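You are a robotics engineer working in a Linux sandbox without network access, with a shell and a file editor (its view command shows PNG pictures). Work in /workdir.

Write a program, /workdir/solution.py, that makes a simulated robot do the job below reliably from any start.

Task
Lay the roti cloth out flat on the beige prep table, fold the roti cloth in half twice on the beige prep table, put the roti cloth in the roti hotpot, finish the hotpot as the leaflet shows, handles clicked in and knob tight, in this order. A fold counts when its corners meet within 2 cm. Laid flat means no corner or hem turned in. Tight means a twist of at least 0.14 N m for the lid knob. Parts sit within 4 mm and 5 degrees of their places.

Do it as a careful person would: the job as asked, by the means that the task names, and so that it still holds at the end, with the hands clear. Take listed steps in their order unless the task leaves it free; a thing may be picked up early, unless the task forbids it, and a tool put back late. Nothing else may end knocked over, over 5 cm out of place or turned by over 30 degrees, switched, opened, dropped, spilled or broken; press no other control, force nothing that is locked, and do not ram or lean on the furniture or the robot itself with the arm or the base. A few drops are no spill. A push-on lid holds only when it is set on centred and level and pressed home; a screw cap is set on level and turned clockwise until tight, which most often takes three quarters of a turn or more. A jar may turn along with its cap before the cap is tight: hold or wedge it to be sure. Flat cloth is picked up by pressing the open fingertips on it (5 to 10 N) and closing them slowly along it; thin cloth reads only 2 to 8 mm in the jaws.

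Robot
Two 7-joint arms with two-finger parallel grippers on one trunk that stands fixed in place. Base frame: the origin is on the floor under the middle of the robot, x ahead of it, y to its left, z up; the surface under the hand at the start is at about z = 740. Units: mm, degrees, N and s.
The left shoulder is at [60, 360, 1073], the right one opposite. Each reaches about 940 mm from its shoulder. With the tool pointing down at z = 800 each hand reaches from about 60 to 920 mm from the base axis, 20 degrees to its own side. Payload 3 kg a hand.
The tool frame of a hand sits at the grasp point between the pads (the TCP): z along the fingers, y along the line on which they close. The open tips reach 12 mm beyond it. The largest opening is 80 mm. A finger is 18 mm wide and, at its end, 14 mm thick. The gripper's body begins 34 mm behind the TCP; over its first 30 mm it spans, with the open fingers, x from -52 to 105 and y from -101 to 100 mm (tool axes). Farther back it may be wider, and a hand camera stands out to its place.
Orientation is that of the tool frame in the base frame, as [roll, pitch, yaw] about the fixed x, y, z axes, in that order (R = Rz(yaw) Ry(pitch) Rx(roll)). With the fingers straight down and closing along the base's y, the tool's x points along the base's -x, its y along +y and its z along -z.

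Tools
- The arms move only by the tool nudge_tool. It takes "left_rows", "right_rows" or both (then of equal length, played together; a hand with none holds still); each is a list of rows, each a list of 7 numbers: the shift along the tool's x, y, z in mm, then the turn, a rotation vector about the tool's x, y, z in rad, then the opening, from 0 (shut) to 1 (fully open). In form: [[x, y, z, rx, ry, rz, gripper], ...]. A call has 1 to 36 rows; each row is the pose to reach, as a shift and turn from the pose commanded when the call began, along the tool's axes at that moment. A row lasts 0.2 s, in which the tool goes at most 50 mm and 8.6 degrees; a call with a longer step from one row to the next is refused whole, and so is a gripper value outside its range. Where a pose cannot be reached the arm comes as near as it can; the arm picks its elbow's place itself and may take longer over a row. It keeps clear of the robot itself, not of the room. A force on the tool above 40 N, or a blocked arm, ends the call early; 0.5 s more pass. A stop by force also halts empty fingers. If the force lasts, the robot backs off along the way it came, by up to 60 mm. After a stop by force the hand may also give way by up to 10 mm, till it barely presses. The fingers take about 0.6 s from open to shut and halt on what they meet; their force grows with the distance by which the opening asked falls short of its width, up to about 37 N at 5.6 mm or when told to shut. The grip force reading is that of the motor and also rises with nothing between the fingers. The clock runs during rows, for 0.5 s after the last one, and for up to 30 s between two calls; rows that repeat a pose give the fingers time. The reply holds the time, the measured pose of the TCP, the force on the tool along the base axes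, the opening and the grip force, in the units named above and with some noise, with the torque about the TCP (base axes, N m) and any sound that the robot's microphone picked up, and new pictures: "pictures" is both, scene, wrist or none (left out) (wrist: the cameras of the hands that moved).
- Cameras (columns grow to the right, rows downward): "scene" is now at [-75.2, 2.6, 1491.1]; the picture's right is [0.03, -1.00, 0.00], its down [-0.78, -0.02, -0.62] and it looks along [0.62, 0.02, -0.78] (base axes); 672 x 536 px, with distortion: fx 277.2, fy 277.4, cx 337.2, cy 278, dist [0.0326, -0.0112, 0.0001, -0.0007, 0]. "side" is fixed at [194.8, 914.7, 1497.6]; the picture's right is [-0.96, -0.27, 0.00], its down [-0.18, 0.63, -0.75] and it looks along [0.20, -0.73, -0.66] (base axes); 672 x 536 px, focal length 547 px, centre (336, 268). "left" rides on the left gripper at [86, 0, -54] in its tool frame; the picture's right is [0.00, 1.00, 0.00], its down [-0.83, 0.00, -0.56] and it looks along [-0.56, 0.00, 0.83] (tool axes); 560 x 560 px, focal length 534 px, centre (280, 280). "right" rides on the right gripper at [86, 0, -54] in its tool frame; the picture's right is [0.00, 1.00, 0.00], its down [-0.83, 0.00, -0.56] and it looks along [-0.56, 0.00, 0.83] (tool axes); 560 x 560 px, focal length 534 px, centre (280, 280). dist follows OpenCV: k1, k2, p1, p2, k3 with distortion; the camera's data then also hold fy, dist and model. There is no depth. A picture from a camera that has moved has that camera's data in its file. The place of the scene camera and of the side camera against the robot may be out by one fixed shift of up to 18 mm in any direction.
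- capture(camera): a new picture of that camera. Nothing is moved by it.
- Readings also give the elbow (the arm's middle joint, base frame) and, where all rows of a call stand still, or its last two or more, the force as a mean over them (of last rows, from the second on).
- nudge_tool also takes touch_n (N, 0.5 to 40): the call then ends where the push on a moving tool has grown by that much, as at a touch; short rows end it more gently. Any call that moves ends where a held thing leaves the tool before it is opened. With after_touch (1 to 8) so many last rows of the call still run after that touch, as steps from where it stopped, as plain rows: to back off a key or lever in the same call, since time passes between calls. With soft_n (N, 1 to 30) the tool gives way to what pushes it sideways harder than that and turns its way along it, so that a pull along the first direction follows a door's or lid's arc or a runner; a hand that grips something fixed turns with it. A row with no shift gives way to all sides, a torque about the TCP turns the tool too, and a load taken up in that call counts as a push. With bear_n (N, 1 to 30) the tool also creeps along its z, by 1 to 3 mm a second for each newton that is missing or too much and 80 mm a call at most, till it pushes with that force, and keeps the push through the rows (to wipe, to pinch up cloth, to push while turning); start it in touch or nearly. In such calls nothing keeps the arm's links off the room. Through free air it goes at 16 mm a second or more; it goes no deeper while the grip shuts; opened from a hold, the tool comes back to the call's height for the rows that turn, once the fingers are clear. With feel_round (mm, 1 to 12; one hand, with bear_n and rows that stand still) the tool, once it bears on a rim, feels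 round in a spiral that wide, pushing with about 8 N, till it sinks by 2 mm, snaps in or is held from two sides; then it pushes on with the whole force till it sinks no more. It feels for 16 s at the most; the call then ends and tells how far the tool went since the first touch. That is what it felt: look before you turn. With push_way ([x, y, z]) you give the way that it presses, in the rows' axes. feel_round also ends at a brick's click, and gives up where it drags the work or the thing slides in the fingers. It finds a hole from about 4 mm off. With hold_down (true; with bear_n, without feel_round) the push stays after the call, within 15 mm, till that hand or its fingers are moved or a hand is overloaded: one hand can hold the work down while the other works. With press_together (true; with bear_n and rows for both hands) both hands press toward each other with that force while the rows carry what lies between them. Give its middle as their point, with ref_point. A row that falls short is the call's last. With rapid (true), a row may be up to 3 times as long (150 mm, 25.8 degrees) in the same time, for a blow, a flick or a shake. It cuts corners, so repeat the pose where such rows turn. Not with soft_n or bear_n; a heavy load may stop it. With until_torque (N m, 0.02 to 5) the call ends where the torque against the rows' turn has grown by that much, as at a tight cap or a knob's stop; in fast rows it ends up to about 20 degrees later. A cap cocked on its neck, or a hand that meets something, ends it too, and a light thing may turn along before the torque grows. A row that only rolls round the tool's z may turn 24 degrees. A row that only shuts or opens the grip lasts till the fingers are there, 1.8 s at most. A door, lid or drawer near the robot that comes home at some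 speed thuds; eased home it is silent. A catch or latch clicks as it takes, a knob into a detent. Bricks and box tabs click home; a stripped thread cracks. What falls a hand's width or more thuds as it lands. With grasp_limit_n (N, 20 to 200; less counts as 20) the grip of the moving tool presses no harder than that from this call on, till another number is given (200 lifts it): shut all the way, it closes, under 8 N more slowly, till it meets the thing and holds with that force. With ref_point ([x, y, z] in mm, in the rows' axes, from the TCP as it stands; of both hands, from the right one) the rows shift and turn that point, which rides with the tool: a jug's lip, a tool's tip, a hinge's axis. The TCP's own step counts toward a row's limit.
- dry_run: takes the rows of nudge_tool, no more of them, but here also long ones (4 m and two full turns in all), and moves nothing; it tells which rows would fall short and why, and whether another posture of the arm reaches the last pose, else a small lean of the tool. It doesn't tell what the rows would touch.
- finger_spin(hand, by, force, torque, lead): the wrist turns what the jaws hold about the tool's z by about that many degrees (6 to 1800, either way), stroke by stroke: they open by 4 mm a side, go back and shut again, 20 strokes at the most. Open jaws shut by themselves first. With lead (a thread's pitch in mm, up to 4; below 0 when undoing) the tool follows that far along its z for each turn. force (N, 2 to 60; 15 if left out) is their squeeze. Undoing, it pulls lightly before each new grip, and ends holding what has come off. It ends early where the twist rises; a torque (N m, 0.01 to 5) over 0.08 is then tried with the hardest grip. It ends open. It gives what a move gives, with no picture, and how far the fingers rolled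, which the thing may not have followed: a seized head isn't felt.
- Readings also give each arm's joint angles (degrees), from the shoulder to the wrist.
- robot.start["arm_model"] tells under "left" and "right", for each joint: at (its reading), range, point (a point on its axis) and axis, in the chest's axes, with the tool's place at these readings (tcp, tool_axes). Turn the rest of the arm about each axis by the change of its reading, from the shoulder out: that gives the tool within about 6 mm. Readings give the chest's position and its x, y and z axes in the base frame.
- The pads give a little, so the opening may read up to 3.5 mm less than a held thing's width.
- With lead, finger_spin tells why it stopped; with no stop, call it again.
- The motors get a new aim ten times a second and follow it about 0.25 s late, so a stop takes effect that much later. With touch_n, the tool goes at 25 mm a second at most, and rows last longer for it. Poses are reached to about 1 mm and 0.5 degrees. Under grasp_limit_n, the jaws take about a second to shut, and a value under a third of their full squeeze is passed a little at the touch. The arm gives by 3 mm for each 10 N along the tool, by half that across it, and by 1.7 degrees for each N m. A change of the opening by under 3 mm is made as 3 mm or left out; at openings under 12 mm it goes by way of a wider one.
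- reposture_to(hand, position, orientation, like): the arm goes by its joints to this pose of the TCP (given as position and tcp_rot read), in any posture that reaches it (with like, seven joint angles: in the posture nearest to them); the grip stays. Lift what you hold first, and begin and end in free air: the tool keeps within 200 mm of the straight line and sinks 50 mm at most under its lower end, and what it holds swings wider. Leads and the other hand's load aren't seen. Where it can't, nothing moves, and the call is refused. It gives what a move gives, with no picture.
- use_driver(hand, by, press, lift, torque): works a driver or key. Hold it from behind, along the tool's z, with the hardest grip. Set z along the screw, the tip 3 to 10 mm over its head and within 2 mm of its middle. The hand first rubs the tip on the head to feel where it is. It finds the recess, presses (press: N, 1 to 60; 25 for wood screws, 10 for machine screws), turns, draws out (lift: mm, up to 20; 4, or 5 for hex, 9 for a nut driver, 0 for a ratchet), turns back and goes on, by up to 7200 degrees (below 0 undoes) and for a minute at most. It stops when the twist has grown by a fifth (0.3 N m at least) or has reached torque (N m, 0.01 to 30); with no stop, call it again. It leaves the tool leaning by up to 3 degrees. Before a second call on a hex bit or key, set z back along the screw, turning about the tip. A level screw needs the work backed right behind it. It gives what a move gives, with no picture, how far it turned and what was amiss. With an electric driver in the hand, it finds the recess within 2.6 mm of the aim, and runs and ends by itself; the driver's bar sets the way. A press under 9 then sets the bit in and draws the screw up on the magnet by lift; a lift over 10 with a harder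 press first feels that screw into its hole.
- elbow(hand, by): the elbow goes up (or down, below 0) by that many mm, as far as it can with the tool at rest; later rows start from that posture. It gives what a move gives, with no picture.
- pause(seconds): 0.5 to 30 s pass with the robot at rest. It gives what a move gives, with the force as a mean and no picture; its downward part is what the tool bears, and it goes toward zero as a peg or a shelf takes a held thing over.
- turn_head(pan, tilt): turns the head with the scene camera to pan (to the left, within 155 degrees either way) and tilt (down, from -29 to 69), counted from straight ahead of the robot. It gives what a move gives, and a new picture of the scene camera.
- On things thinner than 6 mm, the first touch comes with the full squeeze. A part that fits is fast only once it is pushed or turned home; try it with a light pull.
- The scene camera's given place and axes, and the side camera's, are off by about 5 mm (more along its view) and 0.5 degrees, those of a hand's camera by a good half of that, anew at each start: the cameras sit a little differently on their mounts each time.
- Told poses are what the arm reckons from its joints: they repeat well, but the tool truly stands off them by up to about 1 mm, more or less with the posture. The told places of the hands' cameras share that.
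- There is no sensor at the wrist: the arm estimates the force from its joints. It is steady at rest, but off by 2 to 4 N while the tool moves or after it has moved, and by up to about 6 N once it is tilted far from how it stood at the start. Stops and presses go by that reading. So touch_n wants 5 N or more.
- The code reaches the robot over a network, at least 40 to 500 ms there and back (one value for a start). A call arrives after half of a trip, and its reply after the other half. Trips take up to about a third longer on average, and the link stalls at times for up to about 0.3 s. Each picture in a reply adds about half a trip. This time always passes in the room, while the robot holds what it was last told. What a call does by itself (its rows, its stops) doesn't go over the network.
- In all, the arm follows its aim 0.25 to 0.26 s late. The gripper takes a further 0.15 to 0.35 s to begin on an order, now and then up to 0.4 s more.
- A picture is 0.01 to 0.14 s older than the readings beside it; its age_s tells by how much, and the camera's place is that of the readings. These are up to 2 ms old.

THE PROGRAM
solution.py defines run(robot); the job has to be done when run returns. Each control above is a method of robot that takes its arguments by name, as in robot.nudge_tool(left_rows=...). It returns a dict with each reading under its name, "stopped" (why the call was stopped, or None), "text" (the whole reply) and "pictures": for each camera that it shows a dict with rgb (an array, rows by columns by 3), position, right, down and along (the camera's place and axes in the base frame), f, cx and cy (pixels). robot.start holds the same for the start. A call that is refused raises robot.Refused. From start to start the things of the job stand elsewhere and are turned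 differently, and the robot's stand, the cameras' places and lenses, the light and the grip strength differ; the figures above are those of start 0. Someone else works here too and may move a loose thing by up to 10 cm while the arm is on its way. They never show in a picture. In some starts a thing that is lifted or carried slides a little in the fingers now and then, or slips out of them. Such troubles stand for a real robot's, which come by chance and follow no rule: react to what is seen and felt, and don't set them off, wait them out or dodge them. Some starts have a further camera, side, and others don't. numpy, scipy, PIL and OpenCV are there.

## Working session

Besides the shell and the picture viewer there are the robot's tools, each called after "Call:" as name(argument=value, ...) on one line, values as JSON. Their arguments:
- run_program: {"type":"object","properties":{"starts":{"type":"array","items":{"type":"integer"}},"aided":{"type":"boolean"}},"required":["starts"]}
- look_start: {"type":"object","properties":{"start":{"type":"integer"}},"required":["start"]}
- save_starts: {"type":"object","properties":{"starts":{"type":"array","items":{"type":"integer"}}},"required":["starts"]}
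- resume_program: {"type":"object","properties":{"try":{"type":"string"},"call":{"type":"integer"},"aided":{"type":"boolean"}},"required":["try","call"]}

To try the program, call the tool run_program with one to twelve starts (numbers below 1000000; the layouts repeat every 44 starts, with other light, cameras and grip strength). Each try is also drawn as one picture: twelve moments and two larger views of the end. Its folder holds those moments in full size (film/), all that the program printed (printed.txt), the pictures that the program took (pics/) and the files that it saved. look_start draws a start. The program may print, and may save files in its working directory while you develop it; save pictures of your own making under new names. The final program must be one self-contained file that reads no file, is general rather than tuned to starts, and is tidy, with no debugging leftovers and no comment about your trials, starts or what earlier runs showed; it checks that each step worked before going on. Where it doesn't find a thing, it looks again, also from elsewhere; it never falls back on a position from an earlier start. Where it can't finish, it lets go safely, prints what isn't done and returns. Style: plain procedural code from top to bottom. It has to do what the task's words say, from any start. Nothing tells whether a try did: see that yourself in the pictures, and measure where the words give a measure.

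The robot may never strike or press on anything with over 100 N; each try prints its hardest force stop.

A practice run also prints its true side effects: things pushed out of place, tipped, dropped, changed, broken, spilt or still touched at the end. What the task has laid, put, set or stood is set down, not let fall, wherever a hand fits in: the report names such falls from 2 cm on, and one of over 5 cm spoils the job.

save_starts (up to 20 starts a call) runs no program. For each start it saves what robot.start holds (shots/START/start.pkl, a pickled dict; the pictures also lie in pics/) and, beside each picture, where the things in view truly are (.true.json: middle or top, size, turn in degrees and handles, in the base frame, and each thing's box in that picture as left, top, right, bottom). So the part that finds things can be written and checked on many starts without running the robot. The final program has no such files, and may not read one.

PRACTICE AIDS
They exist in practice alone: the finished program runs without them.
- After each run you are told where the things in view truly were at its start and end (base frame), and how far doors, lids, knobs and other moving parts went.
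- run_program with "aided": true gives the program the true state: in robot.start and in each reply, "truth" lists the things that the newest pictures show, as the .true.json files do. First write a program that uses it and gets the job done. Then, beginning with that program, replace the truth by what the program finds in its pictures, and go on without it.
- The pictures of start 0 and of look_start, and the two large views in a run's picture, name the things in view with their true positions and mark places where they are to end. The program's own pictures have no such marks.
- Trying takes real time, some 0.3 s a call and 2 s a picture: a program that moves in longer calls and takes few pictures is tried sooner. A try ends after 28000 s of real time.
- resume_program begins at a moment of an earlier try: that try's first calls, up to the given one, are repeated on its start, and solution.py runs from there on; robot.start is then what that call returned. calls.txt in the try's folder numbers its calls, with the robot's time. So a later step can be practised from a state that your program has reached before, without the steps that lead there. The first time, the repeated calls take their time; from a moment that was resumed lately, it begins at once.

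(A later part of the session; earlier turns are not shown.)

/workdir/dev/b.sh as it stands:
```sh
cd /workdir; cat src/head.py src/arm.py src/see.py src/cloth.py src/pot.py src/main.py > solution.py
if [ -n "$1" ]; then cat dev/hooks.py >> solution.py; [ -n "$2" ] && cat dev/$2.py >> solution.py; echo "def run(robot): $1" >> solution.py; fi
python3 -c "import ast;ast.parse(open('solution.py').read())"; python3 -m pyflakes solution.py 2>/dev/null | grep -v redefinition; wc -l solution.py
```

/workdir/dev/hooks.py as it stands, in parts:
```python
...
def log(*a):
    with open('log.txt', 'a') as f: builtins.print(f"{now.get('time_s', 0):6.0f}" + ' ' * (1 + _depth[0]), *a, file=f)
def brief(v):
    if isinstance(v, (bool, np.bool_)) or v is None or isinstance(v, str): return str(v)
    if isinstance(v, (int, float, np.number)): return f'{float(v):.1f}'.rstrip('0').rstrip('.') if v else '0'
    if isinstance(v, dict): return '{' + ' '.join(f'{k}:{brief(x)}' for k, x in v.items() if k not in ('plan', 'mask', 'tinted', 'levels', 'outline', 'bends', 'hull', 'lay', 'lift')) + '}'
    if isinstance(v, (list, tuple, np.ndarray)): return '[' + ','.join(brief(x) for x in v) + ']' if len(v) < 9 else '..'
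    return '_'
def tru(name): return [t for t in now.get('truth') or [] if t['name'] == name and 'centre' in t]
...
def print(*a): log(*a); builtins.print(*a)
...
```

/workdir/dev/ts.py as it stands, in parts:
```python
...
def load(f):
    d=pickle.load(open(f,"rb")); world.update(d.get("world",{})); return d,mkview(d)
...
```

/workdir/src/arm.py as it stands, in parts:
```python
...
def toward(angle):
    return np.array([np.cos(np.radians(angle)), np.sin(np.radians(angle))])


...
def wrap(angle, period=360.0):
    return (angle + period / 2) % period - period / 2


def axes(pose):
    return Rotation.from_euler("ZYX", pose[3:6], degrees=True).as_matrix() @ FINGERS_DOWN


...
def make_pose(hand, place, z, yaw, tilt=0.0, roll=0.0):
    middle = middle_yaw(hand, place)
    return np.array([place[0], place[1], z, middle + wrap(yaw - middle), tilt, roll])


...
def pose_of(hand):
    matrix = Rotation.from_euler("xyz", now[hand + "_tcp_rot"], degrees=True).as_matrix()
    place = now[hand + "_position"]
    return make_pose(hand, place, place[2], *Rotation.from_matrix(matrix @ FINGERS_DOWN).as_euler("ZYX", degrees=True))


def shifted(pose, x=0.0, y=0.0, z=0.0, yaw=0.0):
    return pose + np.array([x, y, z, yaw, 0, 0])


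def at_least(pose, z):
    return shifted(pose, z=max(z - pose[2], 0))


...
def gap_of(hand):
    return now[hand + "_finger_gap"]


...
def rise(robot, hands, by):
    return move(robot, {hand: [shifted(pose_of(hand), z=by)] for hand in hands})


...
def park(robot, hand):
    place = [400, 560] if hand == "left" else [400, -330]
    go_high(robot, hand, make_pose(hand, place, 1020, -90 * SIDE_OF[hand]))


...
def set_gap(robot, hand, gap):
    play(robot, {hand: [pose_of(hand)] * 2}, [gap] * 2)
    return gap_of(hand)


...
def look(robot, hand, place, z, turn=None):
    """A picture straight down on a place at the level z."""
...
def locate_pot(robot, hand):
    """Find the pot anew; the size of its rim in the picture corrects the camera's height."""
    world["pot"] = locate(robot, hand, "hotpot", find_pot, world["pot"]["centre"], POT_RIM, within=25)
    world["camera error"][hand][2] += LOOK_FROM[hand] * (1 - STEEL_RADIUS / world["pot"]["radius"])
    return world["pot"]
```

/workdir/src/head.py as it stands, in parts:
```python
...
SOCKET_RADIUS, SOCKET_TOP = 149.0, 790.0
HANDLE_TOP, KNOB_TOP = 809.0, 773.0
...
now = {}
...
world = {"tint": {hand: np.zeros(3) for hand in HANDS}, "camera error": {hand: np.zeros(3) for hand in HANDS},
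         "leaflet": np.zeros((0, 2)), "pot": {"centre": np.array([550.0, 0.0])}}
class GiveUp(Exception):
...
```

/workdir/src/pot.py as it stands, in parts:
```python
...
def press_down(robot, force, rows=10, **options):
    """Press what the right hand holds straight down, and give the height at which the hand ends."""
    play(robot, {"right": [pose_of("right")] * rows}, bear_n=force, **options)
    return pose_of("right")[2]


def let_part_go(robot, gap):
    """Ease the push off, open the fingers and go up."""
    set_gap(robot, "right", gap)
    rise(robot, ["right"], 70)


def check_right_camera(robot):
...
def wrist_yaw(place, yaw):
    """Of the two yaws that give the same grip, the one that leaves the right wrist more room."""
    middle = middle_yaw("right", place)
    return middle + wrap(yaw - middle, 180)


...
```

```bash
cd /workdir; python3 - <<'E'
import pickle,glob,cv2,numpy as np
fs=sorted(glob.glob('runs/065_start16/*.pkl')); ims=[]
for n in (8,9,12,14):
    d=pickle.load(open(fs[n-1],'rb')); ims.append(cv2.resize(d['pic']['rgb'][...,::-1],None,fx=.7,fy=.7,interpolation=cv2.INTER_AREA))
    if n in (8,9):
        for t in d['truth']:
            if 'handle' in t['name'] or 'knob' in t['name']: print(n,{k:v for k,v in t.items() if k not in('box','boxes')})
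cv2.imwrite('dev/v.png',np.hstack(ims))
E
sed -n 129,136p runs/065_start16/calls.txt; python3 -c "
import cv2,glob;print(sorted(glob.glob('/workdir/runs/065_start16/film/*'))[:30])"
```

```text
8 {'name': 'lid knob', 'centre': [536.0, -298.0, 758.0], 'size': [36.0, 36.0, 29.0], 'yaw': -90.0, 'tilt': 0, 'foot_top_z': [744.0, 773.0]}
8 {'name': 'hotpot handle', 'centre': [584.0, -298.0, 778.0], 'size': [68.0, 14.0, 62.0], 'yaw': -90.0, 'tilt': 0, 'foot_top_z': [747.0, 809.0]}
8 {'name': 'hotpot handle', 'centre': [648.0, -299.0, 778.0], 'size': [68.0, 14.0, 62.0], 'yaw': -90.0, 'tilt': 0, 'foot_top_z': [747.0, 809.0]}
8 {'name': 'handle tray', 'centre': [596.0, -298.0, 750.0], 'size': [110.0, 190.0, 21.0], 'yaw': -90.0, 'tilt': 0, 'foot_top_z': [740.0, 761.0]}
9 {'name': 'lid knob', 'centre': [536.0, -298.0, 758.0], 'size': [36.0, 36.0, 29.0], 'yaw': -90.0, 'tilt': 0, 'foot_top_z': [744.0, 773.0]}
9 {'name': 'hotpot handle', 'centre': [649.0, -52.0, 783.0], 'size': [68.0, 14.0, 62.0], 'yaw': -59.0, 'tilt': 0, 'foot_top_z': [752.0, 814.0]}
9 {'name': 'hotpot handle', 'centre': [648.0, -299.0, 778.0], 'size': [68.0, 14.0, 62.0], 'yaw': -90.0, 'tilt': 0, 'foot_top_z': [747.0, 809.0]}
9 {'name': 'handle tray', 'centre': [596.0, -298.0, 750.0], 'size': [110.0, 190.0, 21.0], 'yaw': -90.0, 'tilt': 0, 'foot_top_z': [740.0, 761.0]}
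129 322.8 s nudge_tool
130 324.2 s nudge_tool
131 325.8 s nudge_tool
132 327.1 s nudge_tool
133 329.6 s nudge_tool
134 332.2 s nudge_tool
135 333.6 s nudge_tool
136 334.8 s nudge_tool
['/workdir/runs/065_start16/film/00_127s.png', '/workdir/runs/065_start16/film/01_147s.png', '/workdir/runs/065_start16/film/02_156s.png', '/workdir/runs/065_start16/film/03_177s.png', '/workdir/runs/065_start16/film/04_203s.png', '/workdir/runs/065_start16/film/05_232s.png', '/workdir/runs/065_start16/film/06_244s.png', '/workdir/runs/065_start16/film/07_276s.png', '/workdir/runs/065_start16/film/08_310s.png', '/workdir/runs/065_start16/film/09_348s.png', '/workdir/runs/065_start16/film/10_369s.png', '/workdir/runs/065_start16/film/11_407s.png']
```

View /workdir/dev/v.png

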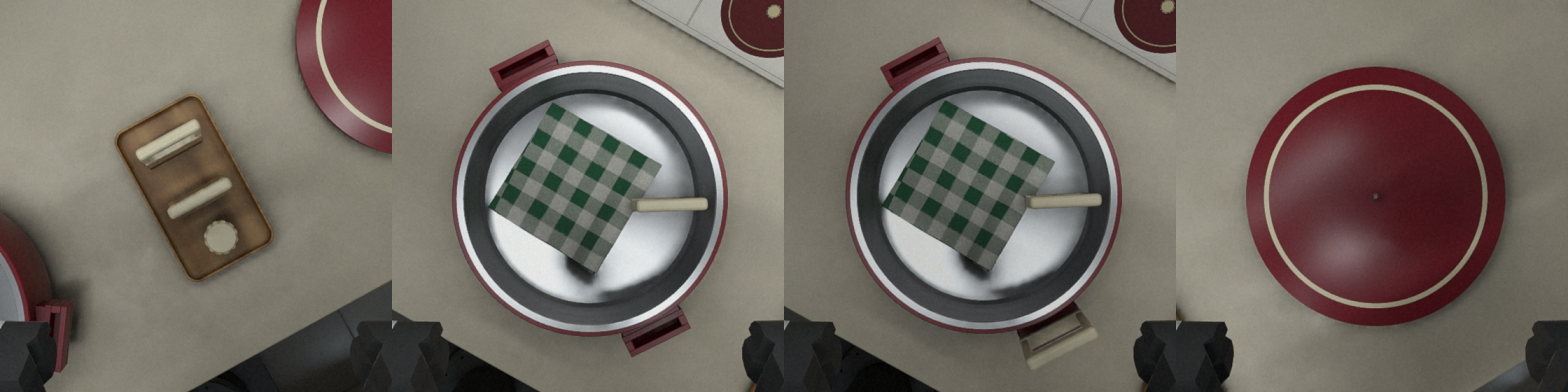

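```bash
cd /workdir; cat > dev/x4.py <<'E'
_last = {}
def watch(robot, note):
    now.update(robot.capture(camera='scene'))
    P = pose_of('right'); A = axes(P); out = []
    for name in ('hotpot handle', 'hotpot lid', 'lid knob', 'handle tray', 'roti hotpot', 'roti cloth'):
        for t in tru(name):
            c = np.array(t['centre'])
            rel = A.T @ (c - P[:3])
            if np.linalg.norm(rel) < 45 and gap_of('right') < 38 and name != 'handle tray':
                out.append(f"HELD {name[-6:]} {brief(rel.round())} yaw {wrap(t['yaw'] - P[3], 180):.0f} tilt {t['tilt']}")
            elif name in _last and min(np.linalg.norm(c - o) for o in _last[name]) > 4:
                out.append(f"MOVED {name[-6:]} {brief(c)} by {min(np.linalg.norm(c - o) for o in _last[name]):.0f} yaw {t['yaw']} tilt {t.get('tilt')} hand {brief(P[:3].round())}")
        if tru(name): _last[name] = [np.array(t['centre']) for t in tru(name)]
    if out: log('W', note, f'gap {gap_of("right")}', *out)
_move2 = move
def move(robot, paths, *a, **k):
    r = _move2(robot, paths, *a, **k)
    if 'right' in paths:
        if not r and 'left the' in str(now['stopped']):
            robot.pause(seconds=1.5); watch(robot, 'SLIP'); raise Slip()
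        watch(robot, '')
    return r
class Slip(Exception): pass
def nearest_true(name, c): return min(tru(name), key=lambda t: np.linalg.norm(np.array(t['centre'][:2]) - c))
_take = take
_lost = []
def take(robot, name, finder, likely, top, grip_z, gap, width, yaw_of):
    if _lost:
        at = _lost.pop(); look(robot, 'right', at, 780); key = {'handle': 'hotpot handle', 'lid': 'hotpot lid'}.get(name, name)
        t = nearest_true(key, at); log('LOST', t)
        if t['tilt'] > 15: raise GiveUp('fell over')
        part = {'centre': np.array(t['centre'][:2]), 'heading': t['yaw']}
        pose = make_pose('right', part['centre'], grip_z - top + t['foot_top_z'][1], yaw_of(part))
        move(robot, {'right': [at_least(pose, 890), shifted(pose, z=30)]}, gap=gap); move(robot, {'right': [pose]}, step=12)
        set_gap(robot, 'right', 0); return part['centre']
    return _take(robot, name, finder, likely, top, grip_z, gap, width, yaw_of)
def one_handle(robot, socket):
    pot = locate_pot(robot, "right")
    socket += wrap(pot["sockets"] - socket, 180)
    take(robot, "handle", find_handle, world["tray"] + [20, 0], HANDLE_TOP, HANDLE_TOP - 7, 40, 11.5, lambda handle: wrist_yaw(handle["centre"], handle["heading"]))
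    place = pot["centre"] + SOCKET_RADIUS * toward(socket)
    over = make_pose("right", place, 856, wrist_yaw(place, socket + 90))
    move(robot, {"right": [at_least(pose_of("right"), 850)]}, step=20)
    move(robot, {"right": [at_least(pose_of("right"), 880), at_least(over, 880), over]}, hold=1)
    if press_down(robot, 24) > 841:
        rise(robot, ["right"], 6)
        if press_down(robot, 26, feel_round=3) > 841: raise GiveUp("a handle doesn't click in")
    let_part_go(robot, 35)
def assembly(robot):
    watch(robot, 'start'); world['pot']['centre'] = np.array(tru('roti hotpot')[0]['centre'][:2])
    check_right_camera(robot); first = locate_pot(robot, 'right')['sockets']
    for step in (lambda r: one_handle(r, first), lambda r: one_handle(r, first + 180), fit_lid, fit_knob):
        for _ in range(3):
            try: step(robot); break
            except Slip: _lost.append(pose_of('right')[:2]); rise(robot, ['right'], 40)
            except GiveUp as e: print('GiveUp', e); set_gap(robot, 'right', 60); rise(robot, ['right'], 60); break
    park(robot, 'right')
E
sh dev/b.sh "dev(robot, assembly)" x4
```

```text
1252 solution.py
```

Call:
run_program(starts=[1,3,4,5,7,8,10,12,13,14,15,17], aided=true)

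```text
start 1: the program ran to its end; ended at 306 s after 169 calls; force stops 8, the hardest at 40 N; side effects: none; picture: runs/066_start1/film.png
truly, at the start (base frame, mm): roti cloth middle [619.0, 146.0, 754.0], its own corners [[537.0, 171.0, 741.0], [633.0, 205.0, 741.0], [769.0, 177.0, 741.0], [629.0, 73.0, 742.0]], 34% lying open; beige prep table top [745.0, -180.0, 740.0], turned -90.0 degrees; roti hotpot top [572.0, -145.0, 752.0], turned -91.0 degrees; roti hotpot middle [572.0, -145.0, 775.0], turned -91.0 degrees; hotpot lid middle [613.0, -685.0, 758.0], turned 37.0 degrees; lid knob middle [446.0, -397.0, 758.0], turned -90.0 degrees; hotpot handle middle [494.0, -397.0, 778.0], turned -90.0 degrees; hotpot handle middle [558.0, -397.0, 778.0], turned -90.0 degrees; handle tray middle [506.0, -397.0, 750.0], turned -90.0 degrees; hotpot leaflet middle [888.0, 20.0, 873.0], turned -85.0 degrees
truly, at the end (base frame, mm): roti cloth middle [619.0, 147.0, 754.0], its own corners [[537.0, 171.0, 741.0], [633.0, 205.0, 741.0], [769.0, 177.0, 741.0], [639.0, 82.0, 742.0]], 33% lying open; roti hotpot middle [611.0, -65.0, 775.0], turned -80.0 degrees; hotpot lid middle [609.0, -63.0, 821.0], turned 53.0 degrees; lid knob middle [609.0, -63.0, 845.0], turned -38.0 degrees; hotpot handle middle [757.0, -39.0, 813.0], turned -80.0 degrees; hotpot handle middle [464.0, -92.0, 813.0], turned -80.0 degrees; handle tray middle [506.0, -397.0, 750.0], turned -90.0 degrees
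GiveUp the knob doesn't come tight

start 3: the program crashed; ended at 304 s after 150 calls; force stops 1, the hardest at 40 N; side effects: none; picture: runs/066_start3/film.png
truly, at the start (base frame, mm): roti cloth middle [624.0, 142.0, 755.0], its own corners [[542.0, 174.0, 741.0], [634.0, 204.0, 741.0], [758.0, 170.0, 747.0], [700.0, 97.0, 756.0]], 26% lying open; beige prep table top [795.0, -130.0, 740.0], turned -90.0 degrees; roti hotpot top [611.0, -30.0, 752.0], turned -100.0 degrees; roti hotpot middle [611.0, -30.0, 775.0], turned -100.0 degrees; hotpot lid middle [685.0, -647.0, 758.0], turned -152.0 degrees; lid knob middle [508.0, -288.0, 758.0], turned -99.0 degrees; hotpot handle middle [556.0, -296.0, 778.0], turned -99.0 degrees; hotpot handle middle [619.0, -306.0, 778.0], turned -99.0 degrees; handle tray middle [568.0, -298.0, 750.0], turned -99.0 degrees
truly, at the end (base frame, mm): roti cloth middle [596.0, 193.0, 752.0], its own corners [[519.0, 195.0, 741.0], [596.0, 262.0, 741.0], [739.0, 218.0, 741.0], [686.0, 144.0, 741.0]], 26% lying open; beige prep table top [795.0, -130.0, 740.0], turned -90.0 degrees; roti hotpot top [622.0, 26.0, 752.0], turned -93.0 degrees; roti hotpot middle [622.0, 26.0, 775.0], turned -93.0 degrees; hotpot lid middle [624.0, 27.0, 821.0], turned -130.0 degrees; lid knob middle [624.0, 27.0, 845.0], turned -50.0 degrees; hotpot handle middle [473.0, 35.0, 813.0], turned -94.0 degrees; hotpot handle middle [771.0, 17.0, 813.0], turned -93.0 degrees; handle tray middle [567.0, -298.0, 750.0], turned -99.0 degrees; hotpot leaflet middle [946.0, 77.0, 873.0], turned -102.0 degrees
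Traceback (most recent call last):
  File "solution.py", line 1252, in run
    def run(robot): dev(robot, assembly)
                    ~~~^^^^^^^^^^^^^^^^^
  File "solution.py", line 1191, in dev
    body(robot)
    ~~~~^^^^^^^
  File "solution.py", line 1248, in assembly
    try: step(robot); break
         ~~~~^^^^^^^
  File "solution.py", line 1137, in g
    try: r = f(*a, **k)
             ~^^^^^^^^^
  File "solution.py", line 1072, in fit_knob
    return let_part_go(robot, 55)
  File "solution.py", line 1003, in let_part_go
    rise(robot, ["right"], 70)
    ~~~~^^^^^^^^^^^^^^^^^^^^^^
  File "solution.py", line 197, in rise
    return move(robot, {hand: [shifted(pose_of(hand), z=by)] for hand in hands})
  File "solution.py", line 1215, in move
    watch(robot, '')
    ~~~~~^^^^^^^^^^^
  File "solution.py", line 1206, in watch
    out.append(f"MOVED {name[-6:]} {brief(c)} by {min(np.linalg.norm(c - o) for o in _last[name]):.0f} yaw {t['yaw']} tilt {t.get('tilt')} hand {brief(P[:3].round())}")
                                                                                                            ~^^^^^^^
KeyError: 'yaw'

start 4: the program ran to its end; ended at 284 s after 170 calls; force stops 4, the hardest at 40 N; side effects: none; picture: runs/066_start4/film.png
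truly, at the start (base frame, mm): roti cloth middle [416.0, 126.0, 751.0], its own corners [[334.0, 155.0, 741.0], [404.0, 191.0, 741.0], [571.0, 117.0, 741.0], [396.0, 52.0, 741.0]], 37% lying open; beige prep table top [645.0, -180.0, 740.0], turned -90.0 degrees; roti hotpot top [454.0, -100.0, 752.0], turned 91.0 degrees; roti hotpot middle [454.0, -100.0, 775.0], turned 91.0 degrees; hotpot lid middle [473.0, -692.0, 758.0], turned 85.0 degrees; lid knob middle [384.0, -369.0, 758.0], turned -72.0 degrees; hotpot handle middle [430.0, -354.0, 778.0], turned -72.0 degrees; hotpot handle middle [491.0, -335.0, 778.0], turned -72.0 degrees; handle tray middle [442.0, -351.0, 750.0], turned -72.0 degrees; hotpot leaflet middle [803.0, -31.0, 873.0], turned -76.0 degrees; mould tray middle [900.0, 50.0, 1463.0], turned -90.0 degrees
truly, at the end (base frame, mm): roti cloth middle [416.0, 127.0, 751.0], its own corners [[334.0, 155.0, 741.0], [404.0, 191.0, 741.0], [570.0, 116.0, 741.0], [396.0, 54.0, 741.0]], 37% lying open; beige prep table top [645.0, -180.0, 740.0], turned -90.0 degrees; roti hotpot top [398.0, -167.0, 752.0], turned 88.0 degrees; roti hotpot middle [398.0, -167.0, 775.0], turned 88.0 degrees; hotpot lid middle [400.0, -167.0, 821.0], turned 81.0 degrees; lid knob middle [400.0, -167.0, 845.0], turned -125.0 degrees; hotpot handle middle [547.0, -173.0, 813.0], turned -92.0 degrees; hotpot handle middle [250.0, -161.0, 813.0], turned -93.0 degrees; handle tray middle [442.0, -351.0, 750.0], turned -72.0 degrees
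GiveUp the knob doesn't come tight

start 5: the program ran to its end; ended at 289 s after 135 calls; force stops 0; side effects: none; picture: runs/066_start5/film.png
truly, at the start (base frame, mm): roti cloth middle [552.0, 181.0, 753.0], its own corners [[446.0, 172.0, 741.0], [514.0, 250.0, 741.0], [675.0, 265.0, 741.0], [617.0, 69.0, 741.0]], 39% lying open; beige prep table top [645.0, -130.0, 740.0], turned -90.0 degrees; roti hotpot top [472.0, -30.0, 752.0], turned -146.0 degrees; roti hotpot middle [472.0, -30.0, 775.0], turned -146.0 degrees; hotpot lid middle [459.0, -643.0, 758.0], turned -175.0 degrees; lid knob middle [399.0, -344.0, 758.0], turned -97.0 degrees; hotpot handle middle [446.0, -349.0, 778.0], turned -97.0 degrees; hotpot handle middle [510.0, -356.0, 778.0], turned -97.0 degrees; handle tray middle [458.0, -350.0, 750.0], turned -97.0 degrees; hotpot leaflet middle [804.0, 44.0, 873.0], turned -90.0 degrees
truly, at the end (base frame, mm): roti cloth middle [552.0, 181.0, 753.0], its own corners [[446.0, 172.0, 741.0], [514.0, 250.0, 741.0], [675.0, 265.0, 741.0], [617.0, 69.0, 741.0]], 39% lying open; roti hotpot top [470.0, -30.0, 752.0], turned -151.0 degrees; roti hotpot middle [470.0, -30.0, 775.0], turned -151.0 degrees; hotpot lid middle [470.0, -30.0, 821.0], turned -172.0 degrees; lid knob middle [470.0, -30.0, 845.0], turned -93.0 degrees; hotpot handle middle [543.0, -160.0, 813.0], turned -151.0 degrees; hotpot handle middle [397.0, 100.0, 813.0], turned -150.0 degrees; handle tray middle [458.0, -350.0, 750.0], turned -97.0 degrees
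GiveUp the lid doesn't sink into the pot

start 7: the program crashed; ended at 304 s after 167 calls; force stops 1, the hardest at 40 N; side effects: none; picture: runs/066_start7/film.png
truly, at the start (base frame, mm): roti cloth middle [613.0, 219.0, 751.0], its own corners [[511.0, 190.0, 741.0], [590.0, 274.0, 741.0], [706.0, 339.0, 741.0], [706.0, 157.0, 741.0]], 36% lying open; beige prep table top [745.0, -80.0, 740.0], turned -90.0 degrees; roti hotpot top [547.0, -14.0, 752.0], turned -6.0 degrees; roti hotpot middle [547.0, -14.0, 775.0], turned -6.0 degrees; hotpot lid middle [605.0, -573.0, 758.0], turned 43.0 degrees; lid knob middle [469.0, -280.0, 758.0], turned -89.0 degrees; hotpot handle middle [517.0, -279.0, 778.0], turned -89.0 degrees; hotpot handle middle [581.0, -278.0, 778.0], turned -89.0 degrees; handle tray middle [529.0, -279.0, 750.0], turned -89.0 degrees; hotpot leaflet middle [853.0, 91.0, 873.0], turned -98.0 degrees
truly, at the end (base frame, mm): roti cloth middle [624.0, 250.0, 750.0], its own corners [[502.0, 221.0, 741.0], [598.0, 308.0, 741.0], [722.0, 365.0, 741.0], [722.0, 186.0, 741.0]], 38% lying open; beige prep table top [745.0, -80.0, 740.0], turned -90.0 degrees; roti hotpot top [522.0, 80.0, 752.0], turned 21.0 degrees; roti hotpot middle [522.0, 80.0, 775.0], turned 21.0 degrees; hotpot lid middle [520.0, 81.0, 821.0], turned 64.0 degrees; lid knob middle [520.0, 81.0, 845.0], turned -4.0 degrees; hotpot handle middle [470.0, 219.0, 813.0], turned 21.0 degrees; hotpot handle middle [575.0, -60.0, 813.0], turned -159.0 degrees; hotpot leaflet middle [857.0, 92.0, 873.0], turned -97.0 degrees; handle tray middle [529.0, -279.0, 750.0], turned -89.0 degrees
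GiveUp the knob doesn't come tight
Traceback (most recent call last):
  File "solution.py", line 1248, in assembly
    try: step(robot); break
         ~~~~^^^^^^^
  File "solution.py", line 1137, in g
    try: r = f(*a, **k)
             ~^^^^^^^^^
  File "solution.py", line 1079, in fit_knob
    raise GiveUp("the knob doesn't come tight")
<run_path>.GiveUp: the knob doesn't come tight

During handling of the above exception, another exception occurred:

Traceback (most recent call last):
  File "solution.py", line 1252, in run
    def run(robot): dev(robot, assembly)
                    ~~~^^^^^^^^^^^^^^^^^
  File "solution.py", line 1191, in dev
    body(robot)
    ~~~~^^^^^^^
  File "solution.py", line 1250, in assembly
    except GiveUp as e: print('GiveUp', e); set_gap(robot, 'right', 60); rise(robot, ['right'], 60); break
                                                                         ~~~~^^^^^^^^^^^^^^^^^^^^^^
  File "solution.py", line 197, in rise
    return move(robot, {hand: [shifted(pose_of(hand), z=by)] for hand in hands})
  File "solution.py", line 1215, in move
    watch(robot, '')
    ~~~~~^^^^^^^^^^^
  File "solution.py", line 1206, in watch
    out.append(f"MOVED {name[-6:]} {brief(c)} by {min(np.linalg.norm(c - o) for o in _last[name]):.0f} yaw {t['yaw']} tilt {t.get('tilt')} hand {brief(P[:3].round())}")
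                                                                                                            ~^^^^^^^
KeyError: 'yaw'

start 8: the program crashed; ended at 332 s after 183 calls; force stops 1, the hardest at 40 N; side effects: none; picture: runs/066_start8/film.png
truly, at the start (base frame, mm): roti cloth middle [398.0, 225.0, 752.0], its own corners [[312.0, 236.0, 741.0], [356.0, 271.0, 770.0], [520.0, 300.0, 741.0], [416.0, 121.0, 741.0]], 35% lying open; beige prep table top [645.0, -80.0, 740.0], turned -90.0 degrees; roti hotpot top [469.0, 8.0, 752.0], turned 131.0 degrees; roti hotpot middle [469.0, 8.0, 775.0], turned 131.0 degrees; hotpot lid middle [517.0, -590.0, 758.0], turned 147.0 degrees; lid knob middle [382.0, -284.0, 758.0], turned -97.0 degrees; hotpot handle middle [430.0, -290.0, 778.0], turned -97.0 degrees; hotpot handle middle [493.0, -297.0, 778.0], turned -97.0 degrees; handle tray middle [442.0, -291.0, 750.0], turned -97.0 degrees; hotpot leaflet middle [806.0, 83.0, 873.0], turned -94.0 degrees
truly, at the end (base frame, mm): roti cloth middle [364.0, 259.0, 752.0], its own corners [[285.0, 243.0, 741.0], [312.0, 294.0, 767.0], [478.0, 343.0, 741.0], [388.0, 216.0, 740.0]], 28% lying open; beige prep table top [645.0, -80.0, 740.0], turned -90.0 degrees; roti hotpot top [411.0, 98.0, 752.0], turned 119.0 degrees; roti hotpot middle [411.0, 98.0, 775.0], turned 119.0 degrees; hotpot lid middle [409.0, 99.0, 821.0], turned 142.0 degrees; lid knob middle [409.0, 99.0, 846.0], turned 92.0 degrees; hotpot handle middle [540.0, 172.0, 813.0], turned -61.0 degrees; hotpot handle middle [281.0, 25.0, 813.0], turned -60.0 degrees; hotpot leaflet middle [806.0, 83.0, 873.0], turned -94.0 degrees; handle tray middle [442.0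, -291.0, 750.0], turned -97.0 degrees
GiveUp the knob doesn't come tight
Traceback (most recent call last):
  File "solution.py", line 1248, in assembly
    try: step(robot); break
         ~~~~^^^^^^^
  File "solution.py", line 1137, in g
    try: r = f(*a, **k)
             ~^^^^^^^^^
  File "solution.py", line 1079, in fit_knob
    raise GiveUp("the knob doesn't come tight")
<run_path>.GiveUp: the knob doesn't come tight

During handling of the above exception, another exception occurred:

Traceback (most recent call last):
  File "solution.py", line 1252, in run
    def run(robot): dev(robot, assembly)
                    ~~~^^^^^^^^^^^^^^^^^
  File "solution.py", line 1191, in dev
    body(robot)
    ~~~~^^^^^^^
  File "solution.py", line 1250, in assembly
    except GiveUp as e: print('GiveUp', e); set_gap(robot, 'right', 60); rise(robot, ['right'], 60); break
                                                                         ~~~~^^^^^^^^^^^^^^^^^^^^^^
  File "solution.py", line 197, in rise
    return move(robot, {hand: [shifted(pose_of(hand), z=by)] for hand in hands})
  File "solution.py", line 1215, in move
    watch(robot, '')
    ~~~~~^^^^^^^^^^^
  File "solution.py", line 1206, in watch
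    out.append(f"MOVED {name[-6:]} {brief(c)} by {min(np.linalg.norm(c - o) for o in _last[name]):.0f} yaw {t['yaw']} tilt {t.get('tilt')} hand {brief(P[:3].round())}")
                                                                                                            ~^^^^^^^
KeyError: 'yaw'

start 10: the program ran to its end; ended at 280 s after 170 calls; force stops 2, the hardest at 40 N; side effects: none; picture: runs/066_start10/film.png
truly, at the start (base frame, mm): roti cloth middle [548.0, 149.0, 754.0], its own corners [[430.0, 142.0, 741.0], [539.0, 191.0, 741.0], [687.0, 211.0, 741.0], [540.0, 94.0, 741.0]], 36% lying open; beige prep table top [695.0, -130.0, 740.0], turned -90.0 degrees; roti hotpot top [540.0, -53.0, 752.0], turned -99.0 degrees; roti hotpot middle [540.0, -53.0, 775.0], turned -99.0 degrees; hotpot lid middle [486.0, -624.0, 758.0], turned 178.0 degrees; lid knob middle [412.0, -356.0, 758.0], turned -87.0 degrees; hotpot handle middle [460.0, -353.0, 778.0], turned -87.0 degrees; hotpot handle middle [523.0, -350.0, 778.0], turned -87.0 degrees; handle tray middle [472.0, -352.0, 750.0], turned -87.0 degrees
truly, at the end (base frame, mm): roti cloth middle [548.0, 149.0, 754.0], its own corners [[430.0, 142.0, 741.0], [539.0, 191.0, 741.0], [687.0, 211.0, 741.0], [540.0, 93.0, 741.0]], 36% lying open; beige prep table top [695.0, -130.0, 740.0], turned -90.0 degrees; roti hotpot top [617.0, -119.0, 752.0], turned -92.0 degrees; roti hotpot middle [617.0, -119.0, 775.0], turned -92.0 degrees; hotpot lid middle [618.0, -120.0, 821.0], turned -161.0 degrees; lid knob middle [618.0, -120.0, 846.0], turned 11.0 degrees; hotpot handle middle [766.0, -125.0, 813.0], turned -92.0 degrees; hotpot handle middle [468.0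, -114.0, 813.0], turned -92.0 degrees; handle tray middle [472.0, -352.0, 750.0], turned -87.0 degrees
GiveUp the knob doesn't come tight

start 12: the program ran to its end; ended at 323 s after 183 calls; force stops 3, the hardest at 40 N; side effects: none; picture: runs/066_start12/film.png
truly, at the start (base frame, mm): roti cloth middle [462.0, 198.0, 756.0], its own corners [[377.0, 229.0, 741.0], [458.0, 263.0, 741.0], [615.0, 233.0, 741.0], [445.0, 137.0, 741.0]], 36% lying open; beige prep table top [695.0, -130.0, 740.0], turned -90.0 degrees; roti hotpot top [531.0, -64.0, 752.0], turned 64.0 degrees; roti hotpot middle [531.0, -64.0, 775.0], turned 64.0 degrees; hotpot lid middle [551.0, -644.0, 758.0], turned 173.0 degrees; lid knob middle [429.0, -354.0, 758.0], turned -80.0 degrees; hotpot handle middle [476.0, -346.0, 778.0], turned -80.0 degrees; hotpot handle middle [539.0, -334.0, 778.0], turned -80.0 degrees; handle tray middle [488.0, -343.0, 750.0], turned -80.0 degrees; hotpot leaflet middle [859.0, 13.0, 873.0], turned -94.0 degrees
truly, at the end (base frame, mm): roti cloth middle [462.0, 198.0, 756.0], its own corners [[377.0, 229.0, 741.0], [458.0, 263.0, 741.0], [615.0, 233.0, 741.0], [444.0, 137.0, 741.0]], 36% lying open; beige prep table top [695.0, -130.0, 740.0], turned -90.0 degrees; roti hotpot top [617.0, 9.0, 752.0], turned 43.0 degrees; roti hotpot middle [617.0, 9.0, 775.0], turned 43.0 degrees; hotpot lid middle [615.0, 12.0, 821.0], turned 148.0 degrees; lid knob middle [615.0, 12.0, 845.0], turned -172.0 degrees; hotpot handle middle [514.0, 118.0, 813.0], turned -136.0 degrees; hotpot handle middle [718.0, -99.0, 814.0], turned -137.0 degrees; handle tray middle [488.0, -343.0, 750.0], turned -80.0 degrees
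GiveUp the knob doesn't come tight

start 13: the program ran to its end; ended at 274 s after 153 calls; force stops 0; side effects: none; picture: runs/066_start13/film.png
truly, at the start (base frame, mm): roti cloth middle [597.0, 242.0, 757.0], its own corners [[490.0, 256.0, 741.0], [597.0, 293.0, 741.0], [724.0, 276.0, 741.0], [570.0, 204.0, 741.0]], 32% lying open; beige prep table top [745.0, -80.0, 740.0], turned -90.0 degrees; roti hotpot top [525.0, 4.0, 752.0], turned -156.0 degrees; roti hotpot middle [525.0, 4.0, 775.0], turned -156.0 degrees; hotpot lid middle [570.0, -635.0, 758.0], turned 163.0 degrees; lid knob middle [493.0, -286.0, 758.0], turned -89.0 degrees; hotpot handle middle [541.0, -286.0, 778.0], turned -89.0 degrees; hotpot handle middle [605.0, -285.0, 778.0], turned -89.0 degrees; handle tray middle [553.0, -286.0, 750.0], turned -89.0 degrees; hotpot leaflet middle [877.0, 91.0, 873.0], turned -75.0 degrees
truly, at the end (base frame, mm): roti cloth middle [597.0, 242.0, 757.0], its own corners [[490.0, 256.0, 741.0], [597.0, 293.0, 741.0], [724.0, 276.0, 741.0], [570.0, 204.0, 741.0]], 32% lying open; beige prep table top [745.0, -80.0, 740.0], turned -90.0 degrees; roti hotpot top [526.0, 6.0, 752.0], turned -163.0 degrees; roti hotpot middle [526.0, 6.0, 775.0], turned -163.0 degrees; hotpot lid middle [526.0, 7.0, 821.0], turned 146.0 degrees; lid knob middle [526.0, 7.0, 845.0], turned 132.0 degrees; hotpot handle middle [568.0, -137.0, 813.0], turned -163.0 degrees; hotpot handle middle [483.0, 148.0, 813.0], turned -163.0 degrees; handle tray middle [553.0, -286.0, 750.0], turned -89.0 degrees

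start 14: the program crashed; ended at 329 s after 187 calls; force stops 5, the hardest at 40 N; side effects: none; picture: runs/066_start14/film.png
truly, at the start (base frame, mm): roti cloth middle [462.0, 83.0, 757.0], its own corners [[378.0, 107.0, 741.0], [496.0, 131.0, 741.0], [607.0, 115.0, 741.0], [461.0, 22.0, 741.0]], 29% lying open; beige prep table top [695.0, -180.0, 740.0], turned -90.0 degrees; roti hotpot top [531.0, -106.0, 752.0], turned 132.0 degrees; roti hotpot middle [531.0, -106.0, 775.0], turned 132.0 degrees; hotpot lid middle [530.0, -650.0, 758.0], turned 27.0 degrees; lid knob middle [435.0, -400.0, 758.0], turned -90.0 degrees; hotpot handle middle [483.0, -400.0, 778.0], turned -90.0 degrees; hotpot handle middle [547.0, -400.0, 778.0], turned -90.0 degrees; handle tray middle [495.0, -400.0, 750.0], turned -90.0 degrees
truly, at the end (base frame, mm): roti cloth middle [445.0, 96.0, 755.0], its own corners [[369.0, 111.0, 741.0], [497.0, 133.0, 741.0], [599.0, 124.0, 741.0], [433.0, 57.0, 741.0]], 29% lying open; beige prep table top [695.0, -180.0, 740.0], turned -90.0 degrees; roti hotpot top [563.0, -39.0, 752.0], turned 148.0 degrees; roti hotpot middle [563.0, -39.0, 775.0], turned 148.0 degrees; hotpot lid middle [562.0, -37.0, 821.0], turned 57.0 degrees; lid knob middle [562.0, -37.0, 845.0], turned 4.0 degrees; hotpot handle middle [643.0, 87.0, 813.0], turned -31.0 degrees; hotpot handle middle [484.0, -165.0, 813.0], turned -32.0 degrees; hotpot leaflet middle [860.0, -42.0, 873.0], turned -89.0 degrees; handle tray middle [495.0, -400.0, 750.0], turned -90.0 degrees
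GiveUp the lid doesn't sink into the pot
GiveUp the knob doesn't come tight
Traceback (most recent call last):
  File "solution.py", line 1248, in assembly
    try: step(robot); break
         ~~~~^^^^^^^
  File "solution.py", line 1137, in g
    try: r = f(*a, **k)
             ~^^^^^^^^^
  File "solution.py", line 1079, in fit_knob
    raise GiveUp("the knob doesn't come tight")
<run_path>.GiveUp: the knob doesn't come tight

During handling of the above exception, another exception occurred:

Traceback (most recent call last):
  File "solution.py", line 1252, in run
    def run(robot): dev(robot, assembly)
                    ~~~^^^^^^^^^^^^^^^^^
  File "solution.py", line 1191, in dev
    body(robot)
    ~~~~^^^^^^^
  File "solution.py", line 1250, in assembly
    except GiveUp as e: print('GiveUp', e); set_gap(robot, 'right', 60); rise(robot, ['right'], 60); break
                                                                         ~~~~^^^^^^^^^^^^^^^^^^^^^^
  File "solution.py", line 197, in rise
    return move(robot, {hand: [shifted(pose_of(hand), z=by)] for hand in hands})
  File "solution.py", line 1215, in move
    watch(robot, '')
    ~~~~~^^^^^^^^^^^
  File "solution.py", line 1206, in watch
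    out.append(f"MOVED {name[-6:]} {brief(c)} by {min(np.linalg.norm(c - o) for o in _last[name]):.0f} yaw {t['yaw']} tilt {t.get('tilt')} hand {brief(P[:3].round())}")
                                                                                                            ~^^^^^^^
KeyError: 'yaw'

start 15: the program crashed; ended at 306 s after 167 calls; force stops 2, the hardest at 40 N; side effects: none; picture: runs/066_start15/film.png
truly, at the start (base frame, mm): roti cloth middle [447.0, 116.0, 754.0], its own corners [[356.0, 139.0, 741.0], [438.0, 173.0, 741.0], [597.0, 157.0, 741.0], [464.0, -5.0, 741.0]], 40% lying open; beige prep table top [645.0, -180.0, 740.0], turned -90.0 degrees; roti hotpot top [485.0, -134.0, 752.0], turned 78.0 degrees; roti hotpot middle [485.0, -134.0, 775.0], turned 78.0 degrees; hotpot lid middle [392.0, -677.0, 758.0], turned -92.0 degrees; lid knob middle [356.0, -394.0, 758.0], turned -81.0 degrees; hotpot handle middle [404.0, -387.0, 778.0], turned -81.0 degrees; hotpot handle middle [467.0, -376.0, 778.0], turned -81.0 degrees; handle tray middle [416.0, -385.0, 750.0], turned -81.0 degrees; hotpot leaflet middle [811.0, -12.0, 873.0], turned -98.0 degrees
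truly, at the end (base frame, mm): roti cloth middle [429.0, 174.0, 753.0], its own corners [[340.0, 146.0, 741.0], [423.0, 206.0, 741.0], [570.0, 253.0, 741.0], [436.0, 114.0, 741.0]], 34% lying open; beige prep table top [645.0, -180.0, 740.0], turned -90.0 degrees; roti hotpot top [500.0, 9.0, 752.0], turned 63.0 degrees; roti hotpot middle [500.0, 9.0, 775.0], turned 63.0 degrees; hotpot lid middle [499.0, 11.0, 821.0], turned -106.0 degrees; lid knob middle [499.0, 11.0, 845.0], turned 1.0 degrees; hotpot handle middle [367.0, 77.0, 813.0], turned -117.0 degrees; hotpot handle middle [633.0, -58.0, 813.0], turned -117.0 degrees; handle tray middle [416.0, -385.0, 750.0], turned -81.0 degrees; hotpot leaflet middle [822.0, -9.0, 873.0], turned -96.0 degrees
GiveUp the knob doesn't come tight
Traceback (most recent call last):
  File "solution.py", line 1248, in assembly
    try: step(robot); break
         ~~~~^^^^^^^
  File "solution.py", line 1137, in g
    try: r = f(*a, **k)
             ~^^^^^^^^^
  File "solution.py", line 1079, in fit_knob
    raise GiveUp("the knob doesn't come tight")
<run_path>.GiveUp: the knob doesn't come tight

During handling of the above exception, another exception occurred:

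Traceback (most recent call last):
  File "solution.py", line 1252, in run
    def run(robot): dev(robot, assembly)
                    ~~~^^^^^^^^^^^^^^^^^
  File "solution.py", line 1191, in dev
    body(robot)
    ~~~~^^^^^^^
  File "solution.py", line 1250, in assembly
    except GiveUp as e: print('GiveUp', e); set_gap(robot, 'right', 60); rise(robot, ['right'], 60); break
                                                                         ~~~~^^^^^^^^^^^^^^^^^^^^^^
  File "solution.py", line 197, in rise
    return move(robot, {hand: [shifted(pose_of(hand), z=by)] for hand in hands})
  File "solution.py", line 1215, in move
    watch(robot, '')
    ~~~~~^^^^^^^^^^^
  File "solution.py", line 1206, in watch
    out.append(f"MOVED {name[-6:]} {brief(c)} by {min(np.linalg.norm(c - o) for o in _last[name]):.0f} yaw {t['yaw']} tilt {t.get('tilt')} hand {brief(P[:3].round())}")
                                                                                                            ~^^^^^^^
KeyError: 'yaw'

start 17: the program ran to its end; ended at 187 s after 106 calls; force stops 0; side effects: none; picture: runs/066_start17/film.png
truly, at the start (base frame, mm): roti cloth middle [489.0, 65.0, 755.0], its own corners [[406.0, 84.0, 741.0], [474.0, 126.0, 741.0], [649.0, 30.0, 741.0], [473.0, 20.0, 773.0]], 34% lying open; beige prep table top [645.0, -230.0, 740.0], turned -90.0 degrees; roti hotpot top [491.0, -150.0, 752.0], turned -173.0 degrees; roti hotpot middle [491.0, -150.0, 775.0], turned -173.0 degrees; hotpot lid middle [454.0, -727.0, 758.0], turned 8.0 degrees; lid knob middle [366.0, -419.0, 758.0], turned -88.0 degrees; hotpot handle middle [414.0, -417.0, 778.0], turned -88.0 degrees; hotpot handle middle [478.0, -415.0, 778.0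], turned -88.0 degrees; handle tray middle [426.0, -417.0, 750.0], turned -88.0 degrees; hotpot leaflet middle [787.0, -11.0, 873.0], turned -86.0 degrees
truly, at the end (base frame, mm): roti cloth middle [490.0, 65.0, 755.0], its own corners [[406.0, 84.0, 741.0], [474.0, 126.0, 741.0], [649.0, 29.0, 741.0], [477.0, 19.0, 782.0]], 34% lying open; beige prep table top [645.0, -230.0, 740.0], turned -90.0 degrees; roti hotpot top [489.0, -147.0, 752.0], turned -174.0 degrees; roti hotpot middle [489.0, -147.0, 775.0], turned -174.0 degrees; hotpot lid middle [491.0, -147.0, 821.0], turned 16.0 degrees; lid knob middle [491.0, -147.0, 848.0], turned 136.0 degrees; hotpot handle middle [474.0, 1.0, 813.0], turned -174.0 degrees; hotpot handle middle [504.0, -295.0, 813.0], turned -175.0 degrees; handle tray middle [427.0, -417.0, 750.0], turned -88.0 degrees
GiveUp the knob doesn't go onto the stud
```

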